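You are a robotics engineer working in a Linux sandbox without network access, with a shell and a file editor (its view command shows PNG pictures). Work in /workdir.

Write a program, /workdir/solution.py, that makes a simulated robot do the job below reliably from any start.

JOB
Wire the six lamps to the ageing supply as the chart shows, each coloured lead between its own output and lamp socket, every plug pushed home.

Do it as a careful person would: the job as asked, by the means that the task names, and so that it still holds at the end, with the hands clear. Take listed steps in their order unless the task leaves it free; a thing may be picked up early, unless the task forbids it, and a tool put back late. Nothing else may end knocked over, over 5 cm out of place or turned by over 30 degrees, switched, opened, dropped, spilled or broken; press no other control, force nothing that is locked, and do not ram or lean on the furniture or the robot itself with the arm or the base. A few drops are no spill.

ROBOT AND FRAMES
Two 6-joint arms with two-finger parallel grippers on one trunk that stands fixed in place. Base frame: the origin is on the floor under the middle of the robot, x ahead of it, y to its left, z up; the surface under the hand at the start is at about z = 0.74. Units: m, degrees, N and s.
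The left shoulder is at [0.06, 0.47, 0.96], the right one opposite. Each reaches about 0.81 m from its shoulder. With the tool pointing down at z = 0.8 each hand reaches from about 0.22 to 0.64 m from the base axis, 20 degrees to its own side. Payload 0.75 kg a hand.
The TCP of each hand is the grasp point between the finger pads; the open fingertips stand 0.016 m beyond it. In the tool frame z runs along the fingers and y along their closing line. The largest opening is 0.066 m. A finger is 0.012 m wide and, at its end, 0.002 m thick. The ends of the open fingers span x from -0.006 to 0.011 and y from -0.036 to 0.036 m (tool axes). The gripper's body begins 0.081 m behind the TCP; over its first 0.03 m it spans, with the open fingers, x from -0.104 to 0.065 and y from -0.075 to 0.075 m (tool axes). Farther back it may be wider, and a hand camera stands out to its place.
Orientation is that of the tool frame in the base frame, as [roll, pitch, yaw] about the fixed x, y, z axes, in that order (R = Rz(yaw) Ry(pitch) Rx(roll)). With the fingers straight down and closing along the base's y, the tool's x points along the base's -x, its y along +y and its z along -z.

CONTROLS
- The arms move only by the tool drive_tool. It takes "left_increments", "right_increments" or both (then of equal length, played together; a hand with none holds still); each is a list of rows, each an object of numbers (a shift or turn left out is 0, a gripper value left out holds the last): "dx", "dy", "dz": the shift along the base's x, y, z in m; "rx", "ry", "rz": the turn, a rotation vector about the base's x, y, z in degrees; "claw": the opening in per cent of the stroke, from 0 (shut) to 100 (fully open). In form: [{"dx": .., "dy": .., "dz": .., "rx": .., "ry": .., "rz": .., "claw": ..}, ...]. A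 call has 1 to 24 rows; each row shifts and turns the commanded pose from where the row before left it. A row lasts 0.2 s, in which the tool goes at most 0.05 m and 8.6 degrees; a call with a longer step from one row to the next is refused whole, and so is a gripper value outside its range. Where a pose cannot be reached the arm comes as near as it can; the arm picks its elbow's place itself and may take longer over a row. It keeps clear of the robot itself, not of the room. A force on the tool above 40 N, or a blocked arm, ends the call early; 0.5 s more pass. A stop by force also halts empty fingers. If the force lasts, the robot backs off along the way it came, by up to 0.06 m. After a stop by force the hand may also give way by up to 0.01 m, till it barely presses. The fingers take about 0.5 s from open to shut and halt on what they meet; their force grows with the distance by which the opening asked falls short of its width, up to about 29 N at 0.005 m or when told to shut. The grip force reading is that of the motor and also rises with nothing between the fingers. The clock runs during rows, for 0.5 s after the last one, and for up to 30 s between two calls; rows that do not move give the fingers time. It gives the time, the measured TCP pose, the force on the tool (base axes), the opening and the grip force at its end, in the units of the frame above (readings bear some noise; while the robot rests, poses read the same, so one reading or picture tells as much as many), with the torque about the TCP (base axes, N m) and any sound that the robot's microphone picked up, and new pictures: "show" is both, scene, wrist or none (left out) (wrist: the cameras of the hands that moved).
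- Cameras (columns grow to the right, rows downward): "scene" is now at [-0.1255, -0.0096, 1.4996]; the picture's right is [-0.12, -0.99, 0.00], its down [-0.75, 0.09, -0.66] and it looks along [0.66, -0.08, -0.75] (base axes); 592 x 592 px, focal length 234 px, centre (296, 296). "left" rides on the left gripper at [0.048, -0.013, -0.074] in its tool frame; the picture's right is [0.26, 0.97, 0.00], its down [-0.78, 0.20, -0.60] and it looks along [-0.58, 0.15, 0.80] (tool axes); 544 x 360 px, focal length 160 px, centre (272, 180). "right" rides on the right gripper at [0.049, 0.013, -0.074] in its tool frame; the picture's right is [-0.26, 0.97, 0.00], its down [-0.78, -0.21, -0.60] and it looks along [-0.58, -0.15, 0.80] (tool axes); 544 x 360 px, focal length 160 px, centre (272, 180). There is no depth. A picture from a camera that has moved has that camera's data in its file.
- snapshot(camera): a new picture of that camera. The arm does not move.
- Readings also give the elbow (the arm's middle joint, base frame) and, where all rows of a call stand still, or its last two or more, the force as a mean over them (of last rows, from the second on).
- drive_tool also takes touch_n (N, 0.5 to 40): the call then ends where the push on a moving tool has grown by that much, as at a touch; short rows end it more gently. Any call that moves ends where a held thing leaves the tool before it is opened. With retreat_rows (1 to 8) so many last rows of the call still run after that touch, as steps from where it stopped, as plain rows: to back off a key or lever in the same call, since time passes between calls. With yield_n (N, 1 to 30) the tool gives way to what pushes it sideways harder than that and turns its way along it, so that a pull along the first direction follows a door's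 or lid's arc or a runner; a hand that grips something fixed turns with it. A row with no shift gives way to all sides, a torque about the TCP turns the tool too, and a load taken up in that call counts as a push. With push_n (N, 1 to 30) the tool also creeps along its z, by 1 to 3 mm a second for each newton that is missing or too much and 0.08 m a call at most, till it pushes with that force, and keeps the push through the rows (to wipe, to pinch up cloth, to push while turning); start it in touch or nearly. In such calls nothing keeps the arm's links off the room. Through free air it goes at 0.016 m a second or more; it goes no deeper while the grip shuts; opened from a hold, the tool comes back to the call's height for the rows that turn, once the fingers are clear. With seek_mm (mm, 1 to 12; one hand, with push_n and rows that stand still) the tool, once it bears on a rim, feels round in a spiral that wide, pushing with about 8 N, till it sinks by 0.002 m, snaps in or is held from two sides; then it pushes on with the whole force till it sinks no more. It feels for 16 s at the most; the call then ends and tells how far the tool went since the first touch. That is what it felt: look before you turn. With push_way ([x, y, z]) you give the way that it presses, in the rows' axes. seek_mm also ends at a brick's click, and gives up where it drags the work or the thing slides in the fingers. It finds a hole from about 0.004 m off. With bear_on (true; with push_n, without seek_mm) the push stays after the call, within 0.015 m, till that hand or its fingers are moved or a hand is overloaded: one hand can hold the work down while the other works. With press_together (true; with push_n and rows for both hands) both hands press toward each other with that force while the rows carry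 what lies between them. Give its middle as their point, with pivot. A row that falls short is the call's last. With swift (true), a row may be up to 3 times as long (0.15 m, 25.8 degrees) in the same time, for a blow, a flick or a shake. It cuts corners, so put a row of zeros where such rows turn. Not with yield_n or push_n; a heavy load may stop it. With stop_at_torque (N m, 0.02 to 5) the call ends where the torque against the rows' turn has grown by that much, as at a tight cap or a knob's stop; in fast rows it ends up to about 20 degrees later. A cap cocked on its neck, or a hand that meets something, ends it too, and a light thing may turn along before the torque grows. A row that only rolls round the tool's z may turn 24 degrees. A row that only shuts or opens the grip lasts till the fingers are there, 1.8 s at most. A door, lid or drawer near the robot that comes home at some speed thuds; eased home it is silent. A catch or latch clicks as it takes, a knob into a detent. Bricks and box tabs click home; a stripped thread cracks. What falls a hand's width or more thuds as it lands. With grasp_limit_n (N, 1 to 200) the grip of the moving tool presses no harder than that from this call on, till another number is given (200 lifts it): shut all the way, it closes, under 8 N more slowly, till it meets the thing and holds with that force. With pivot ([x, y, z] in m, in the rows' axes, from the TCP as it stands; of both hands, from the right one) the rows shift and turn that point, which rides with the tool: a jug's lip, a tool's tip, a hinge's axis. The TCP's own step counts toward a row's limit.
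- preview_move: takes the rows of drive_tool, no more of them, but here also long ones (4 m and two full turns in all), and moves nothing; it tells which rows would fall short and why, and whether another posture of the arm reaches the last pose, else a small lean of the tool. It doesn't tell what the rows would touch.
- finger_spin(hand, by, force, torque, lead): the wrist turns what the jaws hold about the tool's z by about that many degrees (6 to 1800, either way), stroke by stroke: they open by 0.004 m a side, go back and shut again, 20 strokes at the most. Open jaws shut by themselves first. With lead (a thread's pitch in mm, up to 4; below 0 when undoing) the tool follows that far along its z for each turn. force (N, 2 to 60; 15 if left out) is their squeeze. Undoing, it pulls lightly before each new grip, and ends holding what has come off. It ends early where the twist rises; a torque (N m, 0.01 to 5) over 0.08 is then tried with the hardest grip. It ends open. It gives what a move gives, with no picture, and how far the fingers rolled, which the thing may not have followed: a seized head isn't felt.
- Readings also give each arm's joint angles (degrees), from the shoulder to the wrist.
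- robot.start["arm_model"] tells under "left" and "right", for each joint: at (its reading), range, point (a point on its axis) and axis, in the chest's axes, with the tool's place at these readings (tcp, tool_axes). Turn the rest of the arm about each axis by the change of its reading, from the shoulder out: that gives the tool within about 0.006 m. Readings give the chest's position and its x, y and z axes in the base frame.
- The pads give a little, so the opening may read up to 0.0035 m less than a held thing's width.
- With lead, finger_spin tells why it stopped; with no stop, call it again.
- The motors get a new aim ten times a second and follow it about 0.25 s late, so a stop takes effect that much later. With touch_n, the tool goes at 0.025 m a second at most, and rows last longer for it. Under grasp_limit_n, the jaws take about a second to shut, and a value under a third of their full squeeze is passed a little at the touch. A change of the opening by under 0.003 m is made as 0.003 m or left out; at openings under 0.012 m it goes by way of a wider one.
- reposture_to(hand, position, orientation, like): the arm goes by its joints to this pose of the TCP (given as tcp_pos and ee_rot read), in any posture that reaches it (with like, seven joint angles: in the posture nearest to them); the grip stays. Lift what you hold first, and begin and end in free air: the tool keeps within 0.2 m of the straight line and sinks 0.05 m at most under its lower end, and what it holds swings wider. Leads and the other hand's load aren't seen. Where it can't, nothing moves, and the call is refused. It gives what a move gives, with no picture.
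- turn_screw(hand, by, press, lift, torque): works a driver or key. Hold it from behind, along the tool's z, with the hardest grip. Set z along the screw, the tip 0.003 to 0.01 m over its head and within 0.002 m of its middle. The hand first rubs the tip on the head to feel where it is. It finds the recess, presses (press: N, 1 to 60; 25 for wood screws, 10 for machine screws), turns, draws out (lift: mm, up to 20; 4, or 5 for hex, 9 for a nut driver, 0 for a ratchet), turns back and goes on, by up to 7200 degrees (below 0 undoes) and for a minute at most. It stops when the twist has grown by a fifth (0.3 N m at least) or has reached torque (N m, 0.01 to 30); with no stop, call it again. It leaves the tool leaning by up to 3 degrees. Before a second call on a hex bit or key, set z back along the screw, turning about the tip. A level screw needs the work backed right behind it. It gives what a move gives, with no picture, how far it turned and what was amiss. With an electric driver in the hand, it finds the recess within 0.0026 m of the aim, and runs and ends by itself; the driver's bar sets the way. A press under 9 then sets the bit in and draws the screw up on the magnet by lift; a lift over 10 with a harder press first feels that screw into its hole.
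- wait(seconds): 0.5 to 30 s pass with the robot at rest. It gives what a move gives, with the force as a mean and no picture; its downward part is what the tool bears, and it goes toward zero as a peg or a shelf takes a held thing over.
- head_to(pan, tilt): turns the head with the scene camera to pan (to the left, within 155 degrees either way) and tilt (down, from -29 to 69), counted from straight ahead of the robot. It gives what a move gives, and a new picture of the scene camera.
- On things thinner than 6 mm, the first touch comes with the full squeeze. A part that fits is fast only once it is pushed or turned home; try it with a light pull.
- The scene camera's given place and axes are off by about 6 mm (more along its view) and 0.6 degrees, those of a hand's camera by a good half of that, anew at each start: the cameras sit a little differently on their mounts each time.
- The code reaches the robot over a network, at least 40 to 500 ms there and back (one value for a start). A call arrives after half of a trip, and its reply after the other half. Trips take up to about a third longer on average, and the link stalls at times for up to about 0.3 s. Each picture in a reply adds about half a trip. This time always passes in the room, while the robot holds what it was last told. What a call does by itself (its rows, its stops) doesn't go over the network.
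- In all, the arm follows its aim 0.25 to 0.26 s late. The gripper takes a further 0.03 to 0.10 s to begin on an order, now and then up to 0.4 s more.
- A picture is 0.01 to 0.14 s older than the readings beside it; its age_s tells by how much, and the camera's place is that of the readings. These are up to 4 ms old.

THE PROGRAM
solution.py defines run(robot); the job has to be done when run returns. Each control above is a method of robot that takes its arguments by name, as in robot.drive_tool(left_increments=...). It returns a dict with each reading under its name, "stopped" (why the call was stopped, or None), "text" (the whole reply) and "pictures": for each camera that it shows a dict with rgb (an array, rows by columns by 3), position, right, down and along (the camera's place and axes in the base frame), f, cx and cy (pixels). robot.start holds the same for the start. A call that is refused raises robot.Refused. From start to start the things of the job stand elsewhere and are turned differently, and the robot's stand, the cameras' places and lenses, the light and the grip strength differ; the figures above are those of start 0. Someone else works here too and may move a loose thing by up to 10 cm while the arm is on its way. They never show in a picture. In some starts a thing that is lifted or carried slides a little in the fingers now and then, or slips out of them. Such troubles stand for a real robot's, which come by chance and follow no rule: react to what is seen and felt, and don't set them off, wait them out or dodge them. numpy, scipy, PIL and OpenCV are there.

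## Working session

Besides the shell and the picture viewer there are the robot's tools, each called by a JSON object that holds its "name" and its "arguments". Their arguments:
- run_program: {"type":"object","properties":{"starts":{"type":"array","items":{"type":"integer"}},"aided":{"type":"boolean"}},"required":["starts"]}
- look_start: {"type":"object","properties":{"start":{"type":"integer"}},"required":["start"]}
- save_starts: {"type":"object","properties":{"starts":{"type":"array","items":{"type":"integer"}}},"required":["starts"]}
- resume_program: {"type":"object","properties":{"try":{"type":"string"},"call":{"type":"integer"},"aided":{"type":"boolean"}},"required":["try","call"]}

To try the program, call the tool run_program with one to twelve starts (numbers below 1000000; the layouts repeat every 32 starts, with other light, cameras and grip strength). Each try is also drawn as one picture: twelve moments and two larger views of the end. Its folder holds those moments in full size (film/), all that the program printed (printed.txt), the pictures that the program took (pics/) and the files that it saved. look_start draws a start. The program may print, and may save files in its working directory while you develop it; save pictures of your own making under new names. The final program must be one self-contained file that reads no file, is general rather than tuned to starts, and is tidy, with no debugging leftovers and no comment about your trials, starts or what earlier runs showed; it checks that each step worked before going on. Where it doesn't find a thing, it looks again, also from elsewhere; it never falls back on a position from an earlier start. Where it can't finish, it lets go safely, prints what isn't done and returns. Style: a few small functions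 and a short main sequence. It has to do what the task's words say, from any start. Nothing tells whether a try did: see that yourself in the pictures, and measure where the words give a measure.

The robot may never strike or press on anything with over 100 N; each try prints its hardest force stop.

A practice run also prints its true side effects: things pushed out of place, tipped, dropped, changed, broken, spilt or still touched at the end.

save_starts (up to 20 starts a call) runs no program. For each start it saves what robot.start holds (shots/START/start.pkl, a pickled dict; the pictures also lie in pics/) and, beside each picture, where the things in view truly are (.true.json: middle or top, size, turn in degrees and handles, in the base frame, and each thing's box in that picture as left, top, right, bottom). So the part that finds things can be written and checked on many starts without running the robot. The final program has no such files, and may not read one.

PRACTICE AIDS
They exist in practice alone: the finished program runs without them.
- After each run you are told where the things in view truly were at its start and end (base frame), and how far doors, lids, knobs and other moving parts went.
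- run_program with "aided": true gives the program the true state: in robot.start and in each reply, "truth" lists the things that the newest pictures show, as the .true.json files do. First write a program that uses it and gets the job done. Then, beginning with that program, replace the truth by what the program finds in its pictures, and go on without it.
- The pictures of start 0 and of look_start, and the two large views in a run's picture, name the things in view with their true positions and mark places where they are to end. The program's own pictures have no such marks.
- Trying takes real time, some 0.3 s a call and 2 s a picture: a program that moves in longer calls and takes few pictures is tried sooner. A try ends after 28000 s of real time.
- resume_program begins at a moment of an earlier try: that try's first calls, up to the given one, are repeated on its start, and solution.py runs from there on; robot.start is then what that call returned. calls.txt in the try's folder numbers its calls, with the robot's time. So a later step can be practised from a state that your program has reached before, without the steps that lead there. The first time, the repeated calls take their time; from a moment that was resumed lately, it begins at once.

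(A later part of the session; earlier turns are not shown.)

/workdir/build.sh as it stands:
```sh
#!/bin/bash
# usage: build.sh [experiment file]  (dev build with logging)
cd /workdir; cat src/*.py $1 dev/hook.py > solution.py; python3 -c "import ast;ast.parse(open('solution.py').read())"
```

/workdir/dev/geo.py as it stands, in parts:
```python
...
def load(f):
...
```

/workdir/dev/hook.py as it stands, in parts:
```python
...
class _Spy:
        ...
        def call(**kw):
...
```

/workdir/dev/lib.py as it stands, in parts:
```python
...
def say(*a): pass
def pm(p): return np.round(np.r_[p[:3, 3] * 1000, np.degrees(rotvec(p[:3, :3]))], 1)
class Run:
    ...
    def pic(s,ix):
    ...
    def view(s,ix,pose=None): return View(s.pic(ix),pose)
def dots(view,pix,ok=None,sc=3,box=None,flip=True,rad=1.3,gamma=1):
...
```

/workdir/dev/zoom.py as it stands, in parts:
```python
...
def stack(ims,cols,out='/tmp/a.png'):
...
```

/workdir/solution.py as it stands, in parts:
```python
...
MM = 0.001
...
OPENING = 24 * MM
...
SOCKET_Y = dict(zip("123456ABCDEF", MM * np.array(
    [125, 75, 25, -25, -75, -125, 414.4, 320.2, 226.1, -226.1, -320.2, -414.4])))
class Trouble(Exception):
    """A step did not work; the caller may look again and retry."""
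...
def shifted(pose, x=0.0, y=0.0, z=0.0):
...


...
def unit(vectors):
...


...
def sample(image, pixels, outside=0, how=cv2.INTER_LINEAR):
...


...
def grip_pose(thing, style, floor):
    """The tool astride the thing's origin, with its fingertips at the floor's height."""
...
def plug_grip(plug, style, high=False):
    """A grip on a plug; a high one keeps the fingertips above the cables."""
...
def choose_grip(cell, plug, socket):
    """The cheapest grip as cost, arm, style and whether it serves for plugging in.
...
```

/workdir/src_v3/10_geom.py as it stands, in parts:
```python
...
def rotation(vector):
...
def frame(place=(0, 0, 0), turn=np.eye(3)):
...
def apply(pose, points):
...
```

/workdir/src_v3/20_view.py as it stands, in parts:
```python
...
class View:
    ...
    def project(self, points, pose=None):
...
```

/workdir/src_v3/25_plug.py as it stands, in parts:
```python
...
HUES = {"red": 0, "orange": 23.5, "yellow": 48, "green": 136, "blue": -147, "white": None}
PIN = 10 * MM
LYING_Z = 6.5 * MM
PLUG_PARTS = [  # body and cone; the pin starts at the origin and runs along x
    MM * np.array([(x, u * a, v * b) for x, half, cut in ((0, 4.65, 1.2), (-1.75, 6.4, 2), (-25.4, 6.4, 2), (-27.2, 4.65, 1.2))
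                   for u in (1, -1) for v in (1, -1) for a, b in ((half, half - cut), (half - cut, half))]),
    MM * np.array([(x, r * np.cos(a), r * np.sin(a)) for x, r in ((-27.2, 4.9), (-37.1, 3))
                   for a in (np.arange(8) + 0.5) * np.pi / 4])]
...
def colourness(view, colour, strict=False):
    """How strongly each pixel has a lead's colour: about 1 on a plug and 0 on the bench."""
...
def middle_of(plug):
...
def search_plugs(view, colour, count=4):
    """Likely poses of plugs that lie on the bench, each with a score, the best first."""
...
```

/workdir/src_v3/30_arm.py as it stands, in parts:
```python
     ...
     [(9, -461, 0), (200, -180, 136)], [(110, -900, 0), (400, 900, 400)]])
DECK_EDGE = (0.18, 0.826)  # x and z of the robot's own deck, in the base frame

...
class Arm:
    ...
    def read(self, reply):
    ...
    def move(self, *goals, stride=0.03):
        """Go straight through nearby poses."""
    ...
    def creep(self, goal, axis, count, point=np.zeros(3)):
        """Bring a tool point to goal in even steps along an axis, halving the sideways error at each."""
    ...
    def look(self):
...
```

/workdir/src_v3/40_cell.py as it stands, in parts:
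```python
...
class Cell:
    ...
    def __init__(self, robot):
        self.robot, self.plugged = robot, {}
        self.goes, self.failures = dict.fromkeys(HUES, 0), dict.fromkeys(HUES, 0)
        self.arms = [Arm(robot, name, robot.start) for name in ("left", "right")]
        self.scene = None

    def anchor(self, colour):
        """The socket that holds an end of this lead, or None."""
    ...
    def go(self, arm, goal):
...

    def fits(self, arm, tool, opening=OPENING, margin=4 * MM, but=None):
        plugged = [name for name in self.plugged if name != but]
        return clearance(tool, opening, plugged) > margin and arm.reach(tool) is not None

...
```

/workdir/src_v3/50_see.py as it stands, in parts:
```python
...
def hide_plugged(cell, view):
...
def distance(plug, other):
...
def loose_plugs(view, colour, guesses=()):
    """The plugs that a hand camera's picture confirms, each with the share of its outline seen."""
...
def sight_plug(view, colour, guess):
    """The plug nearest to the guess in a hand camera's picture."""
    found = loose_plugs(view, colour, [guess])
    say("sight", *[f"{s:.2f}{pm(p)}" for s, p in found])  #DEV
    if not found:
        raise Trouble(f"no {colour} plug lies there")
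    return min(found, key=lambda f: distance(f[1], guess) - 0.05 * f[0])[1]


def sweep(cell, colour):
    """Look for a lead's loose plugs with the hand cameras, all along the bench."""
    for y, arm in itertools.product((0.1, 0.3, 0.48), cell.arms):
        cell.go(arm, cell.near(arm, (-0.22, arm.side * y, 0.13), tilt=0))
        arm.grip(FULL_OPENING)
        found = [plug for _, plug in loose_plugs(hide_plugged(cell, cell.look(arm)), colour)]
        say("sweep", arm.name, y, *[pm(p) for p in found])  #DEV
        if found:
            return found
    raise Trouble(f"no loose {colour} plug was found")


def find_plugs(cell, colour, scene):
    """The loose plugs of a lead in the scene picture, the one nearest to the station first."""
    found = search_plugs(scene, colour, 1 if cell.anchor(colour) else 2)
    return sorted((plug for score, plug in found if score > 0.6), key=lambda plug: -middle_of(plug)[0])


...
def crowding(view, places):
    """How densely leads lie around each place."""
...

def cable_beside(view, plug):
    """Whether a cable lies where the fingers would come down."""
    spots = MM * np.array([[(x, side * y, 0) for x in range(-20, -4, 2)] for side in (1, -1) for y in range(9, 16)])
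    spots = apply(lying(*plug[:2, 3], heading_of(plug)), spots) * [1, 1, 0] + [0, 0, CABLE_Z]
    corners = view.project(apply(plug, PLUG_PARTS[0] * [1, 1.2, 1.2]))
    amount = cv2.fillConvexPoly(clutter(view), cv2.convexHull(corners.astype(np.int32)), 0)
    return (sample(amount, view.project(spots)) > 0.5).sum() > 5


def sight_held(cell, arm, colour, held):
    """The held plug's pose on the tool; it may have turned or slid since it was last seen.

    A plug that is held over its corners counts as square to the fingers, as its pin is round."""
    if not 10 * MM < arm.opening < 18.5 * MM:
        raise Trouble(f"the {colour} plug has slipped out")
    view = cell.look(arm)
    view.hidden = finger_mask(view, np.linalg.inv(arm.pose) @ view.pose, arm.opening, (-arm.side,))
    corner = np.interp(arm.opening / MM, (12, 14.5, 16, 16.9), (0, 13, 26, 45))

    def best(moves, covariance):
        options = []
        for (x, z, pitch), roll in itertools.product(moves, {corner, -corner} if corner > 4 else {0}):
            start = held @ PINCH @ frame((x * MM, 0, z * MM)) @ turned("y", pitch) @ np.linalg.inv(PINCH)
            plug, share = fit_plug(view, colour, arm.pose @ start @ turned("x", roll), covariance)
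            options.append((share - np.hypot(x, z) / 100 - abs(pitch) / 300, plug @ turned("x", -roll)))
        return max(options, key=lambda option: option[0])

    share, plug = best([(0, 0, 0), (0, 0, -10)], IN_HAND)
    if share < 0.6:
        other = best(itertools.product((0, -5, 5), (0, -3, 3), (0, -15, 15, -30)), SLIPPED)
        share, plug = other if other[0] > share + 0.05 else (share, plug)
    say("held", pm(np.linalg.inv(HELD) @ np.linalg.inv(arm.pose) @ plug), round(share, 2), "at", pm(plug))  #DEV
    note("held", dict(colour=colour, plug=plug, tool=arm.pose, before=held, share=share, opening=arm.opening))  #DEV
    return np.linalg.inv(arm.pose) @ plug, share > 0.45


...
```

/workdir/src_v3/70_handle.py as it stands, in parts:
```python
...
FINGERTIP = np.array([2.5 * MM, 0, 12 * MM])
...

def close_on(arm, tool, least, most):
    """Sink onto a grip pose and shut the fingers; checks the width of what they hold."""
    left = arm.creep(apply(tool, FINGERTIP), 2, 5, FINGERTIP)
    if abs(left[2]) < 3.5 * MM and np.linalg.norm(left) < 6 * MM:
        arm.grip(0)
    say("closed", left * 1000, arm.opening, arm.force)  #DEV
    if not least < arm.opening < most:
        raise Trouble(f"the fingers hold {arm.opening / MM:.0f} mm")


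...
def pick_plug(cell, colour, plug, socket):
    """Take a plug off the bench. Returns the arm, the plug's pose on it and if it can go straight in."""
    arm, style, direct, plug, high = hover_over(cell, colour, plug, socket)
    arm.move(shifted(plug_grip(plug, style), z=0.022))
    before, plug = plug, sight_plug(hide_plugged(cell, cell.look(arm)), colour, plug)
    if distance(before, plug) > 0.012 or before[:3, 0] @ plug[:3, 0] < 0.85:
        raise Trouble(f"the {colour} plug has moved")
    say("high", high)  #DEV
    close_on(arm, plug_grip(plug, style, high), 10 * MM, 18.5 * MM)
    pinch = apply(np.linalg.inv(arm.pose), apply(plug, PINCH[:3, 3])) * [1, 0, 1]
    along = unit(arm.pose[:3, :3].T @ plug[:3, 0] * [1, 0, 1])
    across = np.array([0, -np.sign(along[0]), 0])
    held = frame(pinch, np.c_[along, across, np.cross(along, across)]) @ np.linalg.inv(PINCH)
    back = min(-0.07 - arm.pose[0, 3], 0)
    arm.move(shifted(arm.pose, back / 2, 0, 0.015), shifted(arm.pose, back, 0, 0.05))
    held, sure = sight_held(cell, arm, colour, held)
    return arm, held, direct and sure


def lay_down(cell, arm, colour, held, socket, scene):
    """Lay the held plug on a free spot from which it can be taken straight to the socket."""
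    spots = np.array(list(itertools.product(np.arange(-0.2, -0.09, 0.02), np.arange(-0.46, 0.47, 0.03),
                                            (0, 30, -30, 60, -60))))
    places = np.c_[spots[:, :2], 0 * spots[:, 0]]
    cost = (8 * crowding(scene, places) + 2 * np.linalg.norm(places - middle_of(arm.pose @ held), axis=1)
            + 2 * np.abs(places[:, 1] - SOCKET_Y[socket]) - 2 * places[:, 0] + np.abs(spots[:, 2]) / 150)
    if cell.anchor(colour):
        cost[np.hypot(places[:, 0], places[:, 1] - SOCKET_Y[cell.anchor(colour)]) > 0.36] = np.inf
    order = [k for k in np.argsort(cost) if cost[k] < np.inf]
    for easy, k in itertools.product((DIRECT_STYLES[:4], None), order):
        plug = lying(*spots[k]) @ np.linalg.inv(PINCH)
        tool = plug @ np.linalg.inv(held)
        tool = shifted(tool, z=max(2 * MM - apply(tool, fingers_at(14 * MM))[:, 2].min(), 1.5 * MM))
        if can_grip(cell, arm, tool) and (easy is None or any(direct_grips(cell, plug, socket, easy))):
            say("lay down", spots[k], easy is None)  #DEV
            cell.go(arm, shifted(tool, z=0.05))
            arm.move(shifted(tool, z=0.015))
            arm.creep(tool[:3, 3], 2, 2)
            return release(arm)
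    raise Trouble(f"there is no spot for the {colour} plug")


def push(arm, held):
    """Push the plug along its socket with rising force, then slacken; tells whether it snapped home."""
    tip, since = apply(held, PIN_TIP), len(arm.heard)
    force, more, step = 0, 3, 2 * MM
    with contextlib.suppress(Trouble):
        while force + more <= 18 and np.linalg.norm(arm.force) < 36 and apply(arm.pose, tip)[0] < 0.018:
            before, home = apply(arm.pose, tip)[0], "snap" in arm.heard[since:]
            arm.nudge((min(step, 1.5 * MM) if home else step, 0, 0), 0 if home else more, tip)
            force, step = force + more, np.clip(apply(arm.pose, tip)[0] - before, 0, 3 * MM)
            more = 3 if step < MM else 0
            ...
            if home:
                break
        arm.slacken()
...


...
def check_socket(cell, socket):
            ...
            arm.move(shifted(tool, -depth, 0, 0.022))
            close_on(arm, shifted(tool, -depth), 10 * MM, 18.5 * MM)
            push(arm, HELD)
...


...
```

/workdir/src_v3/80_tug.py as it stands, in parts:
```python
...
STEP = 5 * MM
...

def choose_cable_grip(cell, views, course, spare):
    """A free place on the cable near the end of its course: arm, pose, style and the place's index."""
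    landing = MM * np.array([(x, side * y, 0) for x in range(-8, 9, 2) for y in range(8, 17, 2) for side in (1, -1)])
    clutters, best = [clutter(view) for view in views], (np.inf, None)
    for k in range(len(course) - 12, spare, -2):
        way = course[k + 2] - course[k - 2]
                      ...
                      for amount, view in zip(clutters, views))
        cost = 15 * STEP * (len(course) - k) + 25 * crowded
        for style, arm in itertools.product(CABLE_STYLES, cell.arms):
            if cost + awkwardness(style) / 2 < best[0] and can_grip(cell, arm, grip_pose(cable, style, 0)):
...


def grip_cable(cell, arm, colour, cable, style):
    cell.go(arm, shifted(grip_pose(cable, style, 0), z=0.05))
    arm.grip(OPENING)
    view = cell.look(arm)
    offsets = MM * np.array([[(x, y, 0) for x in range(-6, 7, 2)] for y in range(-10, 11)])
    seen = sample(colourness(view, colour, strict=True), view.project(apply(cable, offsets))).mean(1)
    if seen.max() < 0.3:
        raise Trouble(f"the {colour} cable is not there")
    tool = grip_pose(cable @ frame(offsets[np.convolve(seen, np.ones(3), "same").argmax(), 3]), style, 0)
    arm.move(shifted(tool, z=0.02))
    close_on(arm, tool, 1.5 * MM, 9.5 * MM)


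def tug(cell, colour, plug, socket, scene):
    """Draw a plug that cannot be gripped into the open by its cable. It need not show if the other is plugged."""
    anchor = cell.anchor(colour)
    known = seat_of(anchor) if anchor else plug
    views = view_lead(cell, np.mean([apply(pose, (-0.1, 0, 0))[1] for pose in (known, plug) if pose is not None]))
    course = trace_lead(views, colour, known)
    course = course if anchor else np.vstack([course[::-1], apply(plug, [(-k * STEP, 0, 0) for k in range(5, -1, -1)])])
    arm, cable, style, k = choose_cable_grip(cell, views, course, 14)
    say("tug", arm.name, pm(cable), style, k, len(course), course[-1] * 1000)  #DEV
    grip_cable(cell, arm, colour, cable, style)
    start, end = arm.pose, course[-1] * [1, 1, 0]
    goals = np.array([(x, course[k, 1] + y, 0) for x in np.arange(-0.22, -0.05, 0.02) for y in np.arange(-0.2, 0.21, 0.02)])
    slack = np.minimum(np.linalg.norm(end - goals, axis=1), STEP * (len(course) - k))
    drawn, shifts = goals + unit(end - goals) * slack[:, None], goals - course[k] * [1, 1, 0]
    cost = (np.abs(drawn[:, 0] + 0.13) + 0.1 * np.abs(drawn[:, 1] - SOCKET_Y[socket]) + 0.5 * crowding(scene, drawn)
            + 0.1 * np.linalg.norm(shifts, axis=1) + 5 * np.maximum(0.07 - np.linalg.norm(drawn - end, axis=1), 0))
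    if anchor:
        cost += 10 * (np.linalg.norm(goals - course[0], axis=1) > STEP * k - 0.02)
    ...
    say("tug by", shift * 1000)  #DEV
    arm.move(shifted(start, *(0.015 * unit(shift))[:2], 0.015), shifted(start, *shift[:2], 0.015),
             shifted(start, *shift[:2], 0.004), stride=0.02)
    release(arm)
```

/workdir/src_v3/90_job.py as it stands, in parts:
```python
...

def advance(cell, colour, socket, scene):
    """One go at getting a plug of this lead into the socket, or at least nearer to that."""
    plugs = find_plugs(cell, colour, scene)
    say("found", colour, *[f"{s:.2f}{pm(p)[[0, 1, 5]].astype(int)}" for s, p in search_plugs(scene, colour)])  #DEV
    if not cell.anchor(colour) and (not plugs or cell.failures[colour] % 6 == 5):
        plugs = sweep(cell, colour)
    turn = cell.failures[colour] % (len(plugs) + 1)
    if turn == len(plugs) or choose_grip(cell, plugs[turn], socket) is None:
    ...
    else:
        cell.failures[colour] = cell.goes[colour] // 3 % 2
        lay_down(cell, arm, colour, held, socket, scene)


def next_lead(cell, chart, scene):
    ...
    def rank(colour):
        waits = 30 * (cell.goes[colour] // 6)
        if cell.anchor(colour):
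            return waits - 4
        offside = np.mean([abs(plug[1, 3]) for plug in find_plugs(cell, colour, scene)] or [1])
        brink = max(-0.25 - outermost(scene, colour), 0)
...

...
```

```bash
cd /workdir/dev; cat > t35.py <<'EOF'
from lib import *
from PIL import ImageDraw
import re
def cover(view, colour, plug):
    body = cv2.convexHull(view.project(apply(plug, PLUG_PARTS[0] * [1, 0.8, 0.8])).astype(np.int32))
    inside = cv2.fillConvexPoly(np.zeros_like(view.hidden), body, 1) > 0
    others = np.max([colourness(view, other, strict=True) for other in HUES if other != colour], 0)
    return (others[inside] > 0.5).mean()
res=[]
for name in sys.argv[1:]:
    R=Run(name); cal={R.call[ix]:(ix,d) for k,ix,d in R.notes if k=='calibrate'}
    for l in open(R.dir+'/dev.txt'):
        m=re.match(r'\[(\d+)\] (\S+) ?(.*)',l)
        if not m: continue
        if m[2]=='=====': colour=m[3].split()[0]
        if m[2]=='sight':
            ix,d=cal[int(m[1])]; v=R.view(ix,d['pose'])
            for s,p in re.findall(r'(\d\.\d\d)\[(.*?)\]',m[3]):
                p=np.array(p.split(),float); plug=frame(p[:3]/1000,rotation(np.radians(p[3:])))
                if np.linalg.norm(middle_of(plug)[:2]-apply(d['tool'],(0,0,.03))[:2])>0.03: continue
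                c=cover(v,colour,plug); cc=v.project(middle_of(plug))
                res.append((c,f'{name}@{m[1]} {colour[0]} {c:.2f}',dots(v,v.project(apply(plug,PLUG_PARTS[0][[0,8,16,24,7,15,23,31]])),sc=2,rad=.7,box=(cc[0]-35,cc[1]-35,cc[0]+35,cc[1]+35)).resize((140,140)) if c>0.005 else None))
res.sort(key=lambda r:-r[0]); print(len(res),sum(r[0]>0.005 for r in res)); ims=[]
for c,t,im in res[:50]:
    if im: ImageDraw.Draw(im).text((2,2),t,fill=(255,255,0)); ims.append(im)
stack(ims,10)
EOF
python3 t35.py 19.1 19.13 19.14 19.23 19.29 19.30 18.1 18.13 18.14 18.23 18.29 18.30
```

```text
440 35
```

View /tmp/a.png

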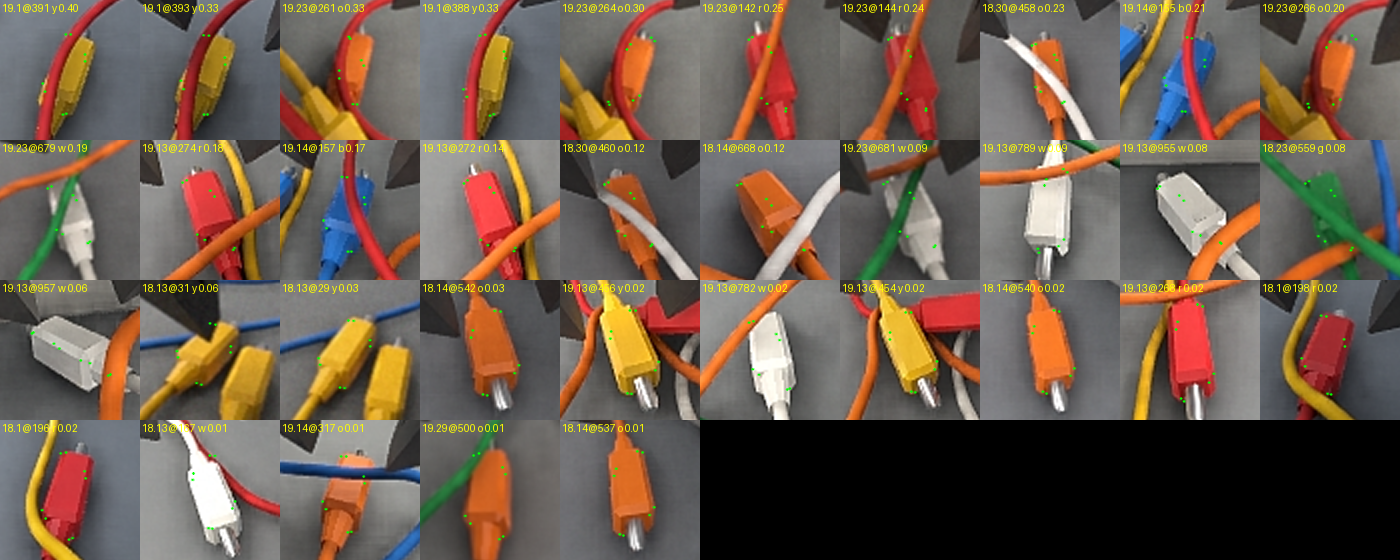

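```bash
cd /workdir; sed -n 210,219p runs/019_start29/calls.txt | cut -c1-200; cat > exp/cab.py <<'EOF'

def run(robot):
    def d(rows):
        r = robot.drive_tool(left_increments=rows)
        print(rows[0], r["left_tcp_pos"], r["left_grip_width"], r["left_finger_force"], r["left_contact_force"])
    robot.snapshot(camera="left")
    d([{"claw": 0}, {}]); robot.snapshot(camera="left")
    d([{"dz": 0.012}]); robot.snapshot(camera="left")
    d([{"dz": 0.02}]); robot.snapshot(camera="left")
    d([{"claw": 36}, {}]); d([{"dz": -0.022}])
    d([{"claw": 0}, {}]); robot.snapshot(camera="left")
    d([{"dz": 0.03}]); robot.snapshot(camera="left")
EOF
./build.sh exp/cab.py
```

```text
210 289.5 s drive_tool
211 290.6 s drive_tool
212 291.5 s drive_tool
213 292.6 s drive_tool
214 293.6 s drive_tool
215 294.9 s drive_tool
216 296.4 s drive_tool
217 298.0 s drive_tool
218 303.5 s drive_tool
219 303.8 s snapshot
```

{"name": "resume_program", "arguments": {"try": "019_start29", "call": 214}}

```text
start 29: the program ran to its end; ended at 304 s after 13 calls; force stops 0; side effects: wj red lead is still touched; picture: runs/021_start29/film.png
truly, at the start (base frame, m): red lead middle [0.309, -0.062, 0.743]; red plug middle [0.231, 0.05, 0.746], turned -65.0 degrees; red plug middle [0.273, 0.074, 0.746], turned 116.0 degrees; yellow lead middle [0.338, 0.192, 0.743]; yellow plug middle [0.359, 0.33, 0.746], turned 156.0 degrees; yellow plug middle [0.406, 0.313, 0.746], turned -108.0 degrees; green lead middle [0.237, -0.185, 0.744]; green plug middle [0.262, -0.319, 0.746], turned -129.0 degrees; blue lead middle [0.263, 0.32, 0.743]; blue plug middle [0.281, 0.458, 0.746], turned -65.0 degrees; blue plug middle [0.329, 0.443, 0.746], turned -150.0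 degrees; white lead middle [0.269, -0.129, 0.744]; white plug middle [0.315, -0.263, 0.746], turned 19.0 degrees; white plug middle [0.35, -0.235, 0.746], turned 18.0 degrees; orange lead middle [0.356, 0.094, 0.745]; orange plug middle [0.363, -0.046, 0.746], turned -53.0 degrees
truly, at the end (base frame, m): red lead middle [0.264, 0.371, 0.736]; red plug middle [0.48, 0.37, 0.78], turned 89.0 degrees; yellow lead middle [0.338, 0.192, 0.743]; yellow plug middle [0.359, 0.33, 0.746], turned 156.0 degrees; yellow plug middle [0.406, 0.313, 0.746], turned -103.0 degrees; green lead middle [0.294, -0.214, 0.752]; green plug middle [0.203, -0.39, 0.746], turned 4.0 degrees; green plug middle [0.481, -0.176, 0.78], turned -37.0 degrees; blue lead middle [0.301, 0.288, 0.751]; blue plug middle [0.281, 0.458, 0.746], turned -35.0 degrees; blue plug middle [0.481, 0.276, 0.78], turned 155.0 degrees; white lead middle [0.324, -0.289, 0.752]; white plug middle [0.348, -0.35, 0.746], turned -52.0 degrees; white plug middle [0.481, -0.364, 0.78], turned 82.0 degrees; orange lead middle [0.356, 0.094, 0.745]; orange plug middle [0.363, -0.045, 0.746], turned -61.0 degrees
{'claw': 0} [0.2963, 0.365, 0.7534] 0.0002 33.1 [-4.2, 1.4, 2.9]
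{'dz': 0.012} [0.296, 0.365, 0.76] 0.0002 32.7 [3.1, -1.5, -7.1]
{'dz': 0.02} [0.2965, 0.3654, 0.7801] 0.0002 33.4 [1.9, -0.2, -6.6]
{'claw': 36} [0.2972, 0.3657, 0.7809] 0.0241 0.1 [6.1, -2.3, -5.4]
{'dz': -0.022} [0.3005, 0.3649, 0.7666] 0.0241 0.1 [1.9, -0.5, 4.0]
{'claw': 0} [0.2997, 0.3643, 0.7651] 0.0017 32.8 [-2.8, 1.1, 3.3]
{'dz': 0.03} [0.2977, 0.3663, 0.789] 0.0017 32.9 [0.6, 0.2, -6.3]
```

```bash
cd /workdir/dev; python3 - <<'EOF'
from lib import *
fs=sorted(glob.glob('/workdir/runs/021_start29/pics/*_left.png'))[-6:]
stack([Image.open(f).convert('RGB').rotate(180).crop((170,130,420,340)).resize((500,420),Image.BICUBIC) for f in fs],3)
EOF
```

```text
(no output)
```

View /tmp/a.png

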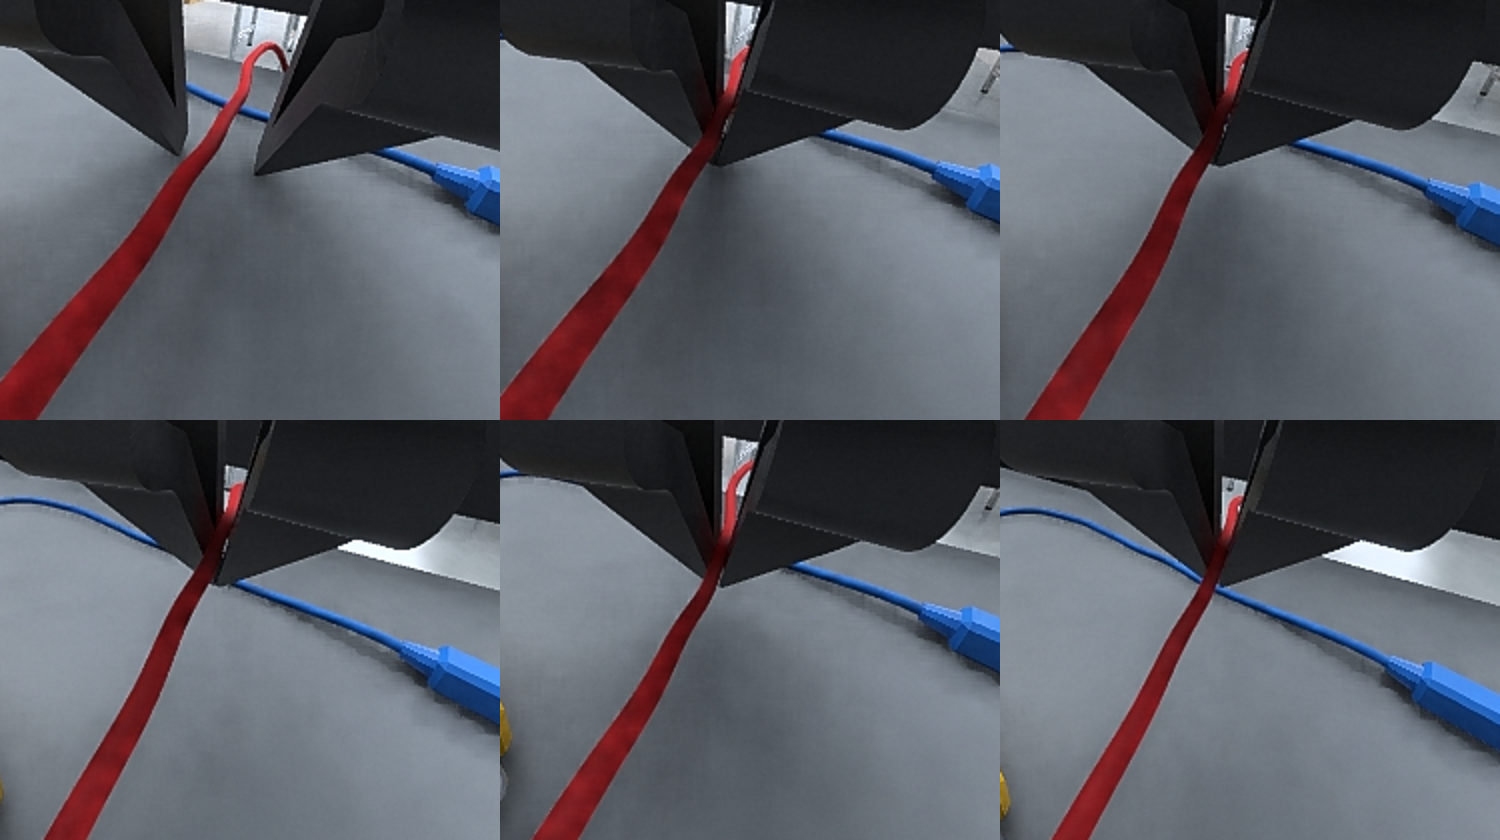

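```bash
cd /workdir; python3 - <<'EOF'
import re
def sub(path, a, b):
    s=open(path).read(); assert s.count(a)==1,(path,a,s.count(a)); open(path,'w').write(s.replace(a,b))
sub('src/30_arm.py','DECK_EDGE = (0.18, 0.826)  # x and z of the robot\'s own deck, in the base frame','DECK_EDGE = (0.193, 0.826)  # x and z, in the base frame, that keep the hand off the robot\'s own deck')
sub('src/40_cell.py','margin=4 * MM','margin=7 * MM')
sub('src/40_cell.py','''        self.scene = None
''','''        self.scene, self.dice = None, np.random.default_rng(0)
''')
sub('src/50_see.py','''    """The loose plugs of a lead in the scene picture, the one nearest to the station first."""
    found = search_plugs(scene, colour, 1 if cell.anchor(colour) else 2)
    return sorted((plug for score, plug in found if score > 0.6), key=lambda plug: -middle_of(plug)[0])
''','''    """The loose plugs of a lead in the scene picture, each with its score."""
    return [find for find in search_plugs(scene, colour, 1 if cell.anchor(colour) else 2) if find[0] > 0.6]
''')
sub('src/50_see.py','''        found = [plug for _, plug in loose_plugs(hide_plugged(cell, cell.look(arm)), colour)]
        say("sweep", arm.name, y, *[pm(p) for p in found])  #DEV
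''','''        found = loose_plugs(hide_plugged(cell, cell.look(arm)), colour)
        say("sweep", arm.name, y, *[pm(p) for _, p in found])  #DEV
''')
sub('src/50_see.py','''def cable_beside(view, plug):''','''def covered(view, colour, plug):
    """Whether another lead lies over a plug, where the fingers would carry it along."""
    corners = view.project(apply(plug, PLUG_PARTS[0] * [0.65, 0.8, 0.8]))
    inside = cv2.fillConvexPoly(np.zeros_like(view.hidden), cv2.convexHull(corners.astype(np.int32)), 1)
    others = np.max([colourness(view, other, strict=True) for other in HUES if other != colour], 0)
    say("cover", round(((others > 0.5) * inside * (1 - view.hidden)).sum() / max(inside.sum(), 1), 2))  #DEV
    return ((others > 0.5) * inside * (1 - view.hidden)).sum() > 0.08 * inside.sum()


def cable_beside(view, plug):''')
sub('src/50_see.py','''    return min(found, key=lambda f: distance(f[1], guess) - 0.05 * f[0])[1]
''','''    plug = min(found, key=lambda f: distance(f[1], guess) - 0.05 * f[0])[1]
    if covered(view, colour, plug):
        raise Trouble(f"a cable lies over the {colour} plug")
    return plug
''')
sub('src/50_see.py','''    """The plug nearest to the guess in a hand camera's picture."""''','''    """The plug nearest to the guess in a hand camera's picture, if it lies open."""''')
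sub('src/70_handle.py','''def close_on(arm, tool, least, most):
    """Sink onto a grip pose and shut the fingers; checks the width of what they hold."""
    left = arm.creep(apply(tool, FINGERTIP), 2, 5, FINGERTIP)
    if abs(left[2]) < 3.5 * MM and np.linalg.norm(left) < 6 * MM:
        arm.grip(0)
    say("closed", left * 1000, arm.opening, arm.force)  #DEV
    if not least < arm.opening < most:
        raise Trouble(f"the fingers hold {arm.opening / MM:.0f} mm")
''','''def close_on(arm, tool, least, most, short=3.5 * MM):
    """Sink onto a grip pose, or a little short of it, and shut the fingers; checks the width of what they hold."""
    left = arm.creep(apply(tool, FINGERTIP), 2, 5, FINGERTIP)
    say("sunk", left * 1000, arm.force)  #DEV
    if abs(left[2]) > short or np.linalg.norm(left[:2]) > 6 * MM:
        raise Trouble("something is in the fingers' way")
    arm.grip(0)
    say("closed", left * 1000, arm.opening, arm.force)  #DEV
    if not least < arm.opening < most:
        raise Trouble(f"the fingers hold {arm.opening / MM:.0f} mm")
''')
sub('src/70_handle.py','''close_on(arm, plug_grip(plug, style, high), 10 * MM, 18.5 * MM)''','''close_on(arm, plug_grip(plug, style, high), *PLUG_WIDTHS, short=(3 if high else 5.5) * MM)''')
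sub('src/70_handle.py','''close_on(arm, shifted(tool, -depth), 10 * MM, 18.5 * MM)''','''close_on(arm, shifted(tool, -depth), *PLUG_WIDTHS)''')
sub('src/50_see.py','''    if not 10 * MM < arm.opening < 18.5 * MM:''','''    if not PLUG_WIDTHS[0] < arm.opening < PLUG_WIDTHS[1]:''')
sub('src/25_plug.py','''LYING_Z = 6.5 * MM
''','''LYING_Z = 6.5 * MM
PLUG_WIDTHS = (10 * MM, 18.5 * MM)  # openings that can mean a held plug
''')
sub('src/70_handle.py','''cost = (8 * crowding(scene, places)''','''cost = (25 * crowding(scene, places)''')
sub('src/70_handle.py','''force, more, step = 0, 3, 2 * MM''','''force, more, step = 0, 0, 3 * MM''')
sub('src/80_tug.py','''        cost = 15 * STEP * (len(course) - k) + 25 * crowded
''','''        cost = 15 * STEP * (len(course) - k) + 25 * crowded + whim * cell.dice.random()
''')
sub('src/80_tug.py','''def choose_cable_grip(cell, views, course, spare):
    """A free place on the cable near the end of its course: arm, pose, style and the place's index."""''','''def choose_cable_grip(cell, views, course, whim):
    """A free place on the cable near the end of its course: arm, pose, style and the place's index.

    The greater the whim, the more the choice varies from one go to the next."""''')
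sub('src/80_tug.py','range(len(course) - 12, spare, -2)','range(len(course) - 12, 14, -2)')
sub('src/80_tug.py','choose_cable_grip(cell, views, course, 14)','choose_cable_grip(cell, views, course, cell.goes[colour] / 3)')
s=open('src/80_tug.py').read()
a=s.index('def grip_cable'); b=s.index('def tug(')
s=s[:a]+'''def grip_cable(cell, arm, colour, cable, style):
    """Pinch a cable. One that stands off the bench sits loose above the fingertips, so they then try higher up."""
    cell.go(arm, shifted(grip_pose(cable, style, 0), z=0.06))
    arm.grip(OPENING)
    across = np.arange(-24, 25)
    for z in (0.035, 0.022):
        view = cell.look(arm)
        spots = MM * np.array([[(x, y, 0) for x in range(-6, 7, 2)] for y in across])
        seen = sample(colourness(view, colour, strict=True), view.project(apply(cable, spots))).mean(1)
        seen = gaussian_filter1d(seen, 1.5) * np.exp(-(across / 30) ** 2)
        say("cable", across[seen.argmax()], seen.max())  #DEV
        if seen.max() < 0.15:
            raise Trouble(f"the {colour} cable is not there")
        cable = cable @ frame((0, across[seen.argmax()] * MM, 0))
        tool = grip_pose(cable, style, 0)
        if not cell.fits(arm, tool, margin=2 * MM):
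            raise Trouble("there is no room to grip the cable")
        arm.move(shifted(tool, z=z))
    close_on(arm, tool, -MM, 9.5 * MM, short=6 * MM)
    for _ in range(3):
        if arm.opening < MM:
            arm.grip(16 * MM)
            arm.move(shifted(arm.pose, z=7 * MM))
            arm.grip(0)
            say("higher", arm.opening)  #DEV
    if arm.opening < MM:
        raise Trouble(f"the fingers missed the {colour} cable")


'''+s[b:]
open('src/80_tug.py','w').write(s)
sub('src/80_tug.py','''    cost = (np.abs(drawn[:, 0] + 0.13) + 0.1 * np.abs(drawn[:, 1] - SOCKET_Y[socket]) + 0.5 * crowding(scene, drawn)
            + 0.1 * np.linalg.norm(shifts, axis=1) + 5 * np.maximum(0.07 - np.linalg.norm(drawn - end, axis=1), 0))
''','''    cost = (np.maximum(np.abs(drawn[:, 0] + 0.14), 0.03) + 0.05 * np.abs(drawn[:, 1] - SOCKET_Y[socket])
            + 0.5 * crowding(scene, drawn) + 0.4 * np.linalg.norm(shifts, axis=1)
            + 5 * np.maximum(0.055 - np.linalg.norm(drawn - end, axis=1), 0))
''')
sub('src/80_tug.py','''    arm.move(shifted(start, *(0.015 * unit(shift))[:2], 0.015), shifted(start, *shift[:2], 0.015),
             shifted(start, *shift[:2], 0.004), stride=0.02)
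''','''    rise = max(0.036 - start[2, 3], 0)
    arm.move(shifted(start, *(0.015 * unit(shift))[:2], rise), shifted(start, *shift[:2], rise),
             shifted(start, *shift[:2], 0.02 - start[2, 3]), stride=0.02)
''')
sub('src/90_job.py','''def advance(cell, colour, socket, scene):''','''def easiest_first(cell, found, socket):
    """Order loose plugs by how well they can be taken; one by the panel or the bench's edge had best go first."""
    def cost(find):
        score, plug = find
        grip, x = choose_grip(cell, plug, socket), middle_of(plug)[0]
        return (20 if grip is None else grip[0]) + 15 * max(0.95 - score, 0) - 100 * max(abs(x + 0.15), 0.07)

    return [plug for _, plug in sorted(found, key=cost)]


def advance(cell, colour, socket, scene):''')
sub('src/90_job.py','''    plugs = find_plugs(cell, colour, scene)
''','''    found = find_plugs(cell, colour, scene)
''')
sub('src/90_job.py','''    if not cell.anchor(colour) and (not plugs or cell.failures[colour] % 6 == 5):
        plugs = sweep(cell, colour)
''','''    if not cell.anchor(colour) and (not found or cell.failures[colour] % 6 == 5):
        found = sweep(cell, colour)
    plugs = easiest_first(cell, found, socket)
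''')
sub('src/90_job.py','''        cell.failures[colour] = cell.goes[colour] // 3 % 2
''','''        cell.failures[colour] = cell.goes[colour] // 4 % 2
''')
sub('src/90_job.py','for plug in find_plugs(cell, colour, scene)] or [1])','for _, plug in find_plugs(cell, colour, scene)] or [1])')
sub('src/90_job.py','cell.goes[colour] // 6','cell.goes[colour] // 8')
EOF
./build.sh; python3 -c "import ast;ast.parse(open('solution.py').read())"; cd dev; python3 - <<'EOF'
from lib import *
ims=[]
for n in (0,5,9,17):
    st=pickle.load(open(f'/workdir/shots/{n}/start.pkl','rb')); ims.append(Image.fromarray(st['pictures']['scene']['rgb']))
R=Run('19.29'); ims=[Image.fromarray(R.pic(('scene',2))['rgb']).crop((196,100,396,300)).resize((600,600),Image.BICUBIC)]
for ix in (('left',1),('left',3)): ims.append(Image.fromarray(R.pic(ix)['rgb']).rotate(180).resize((600,397)))
stack(ims,3)
EOF
```

```text
(no output)
```

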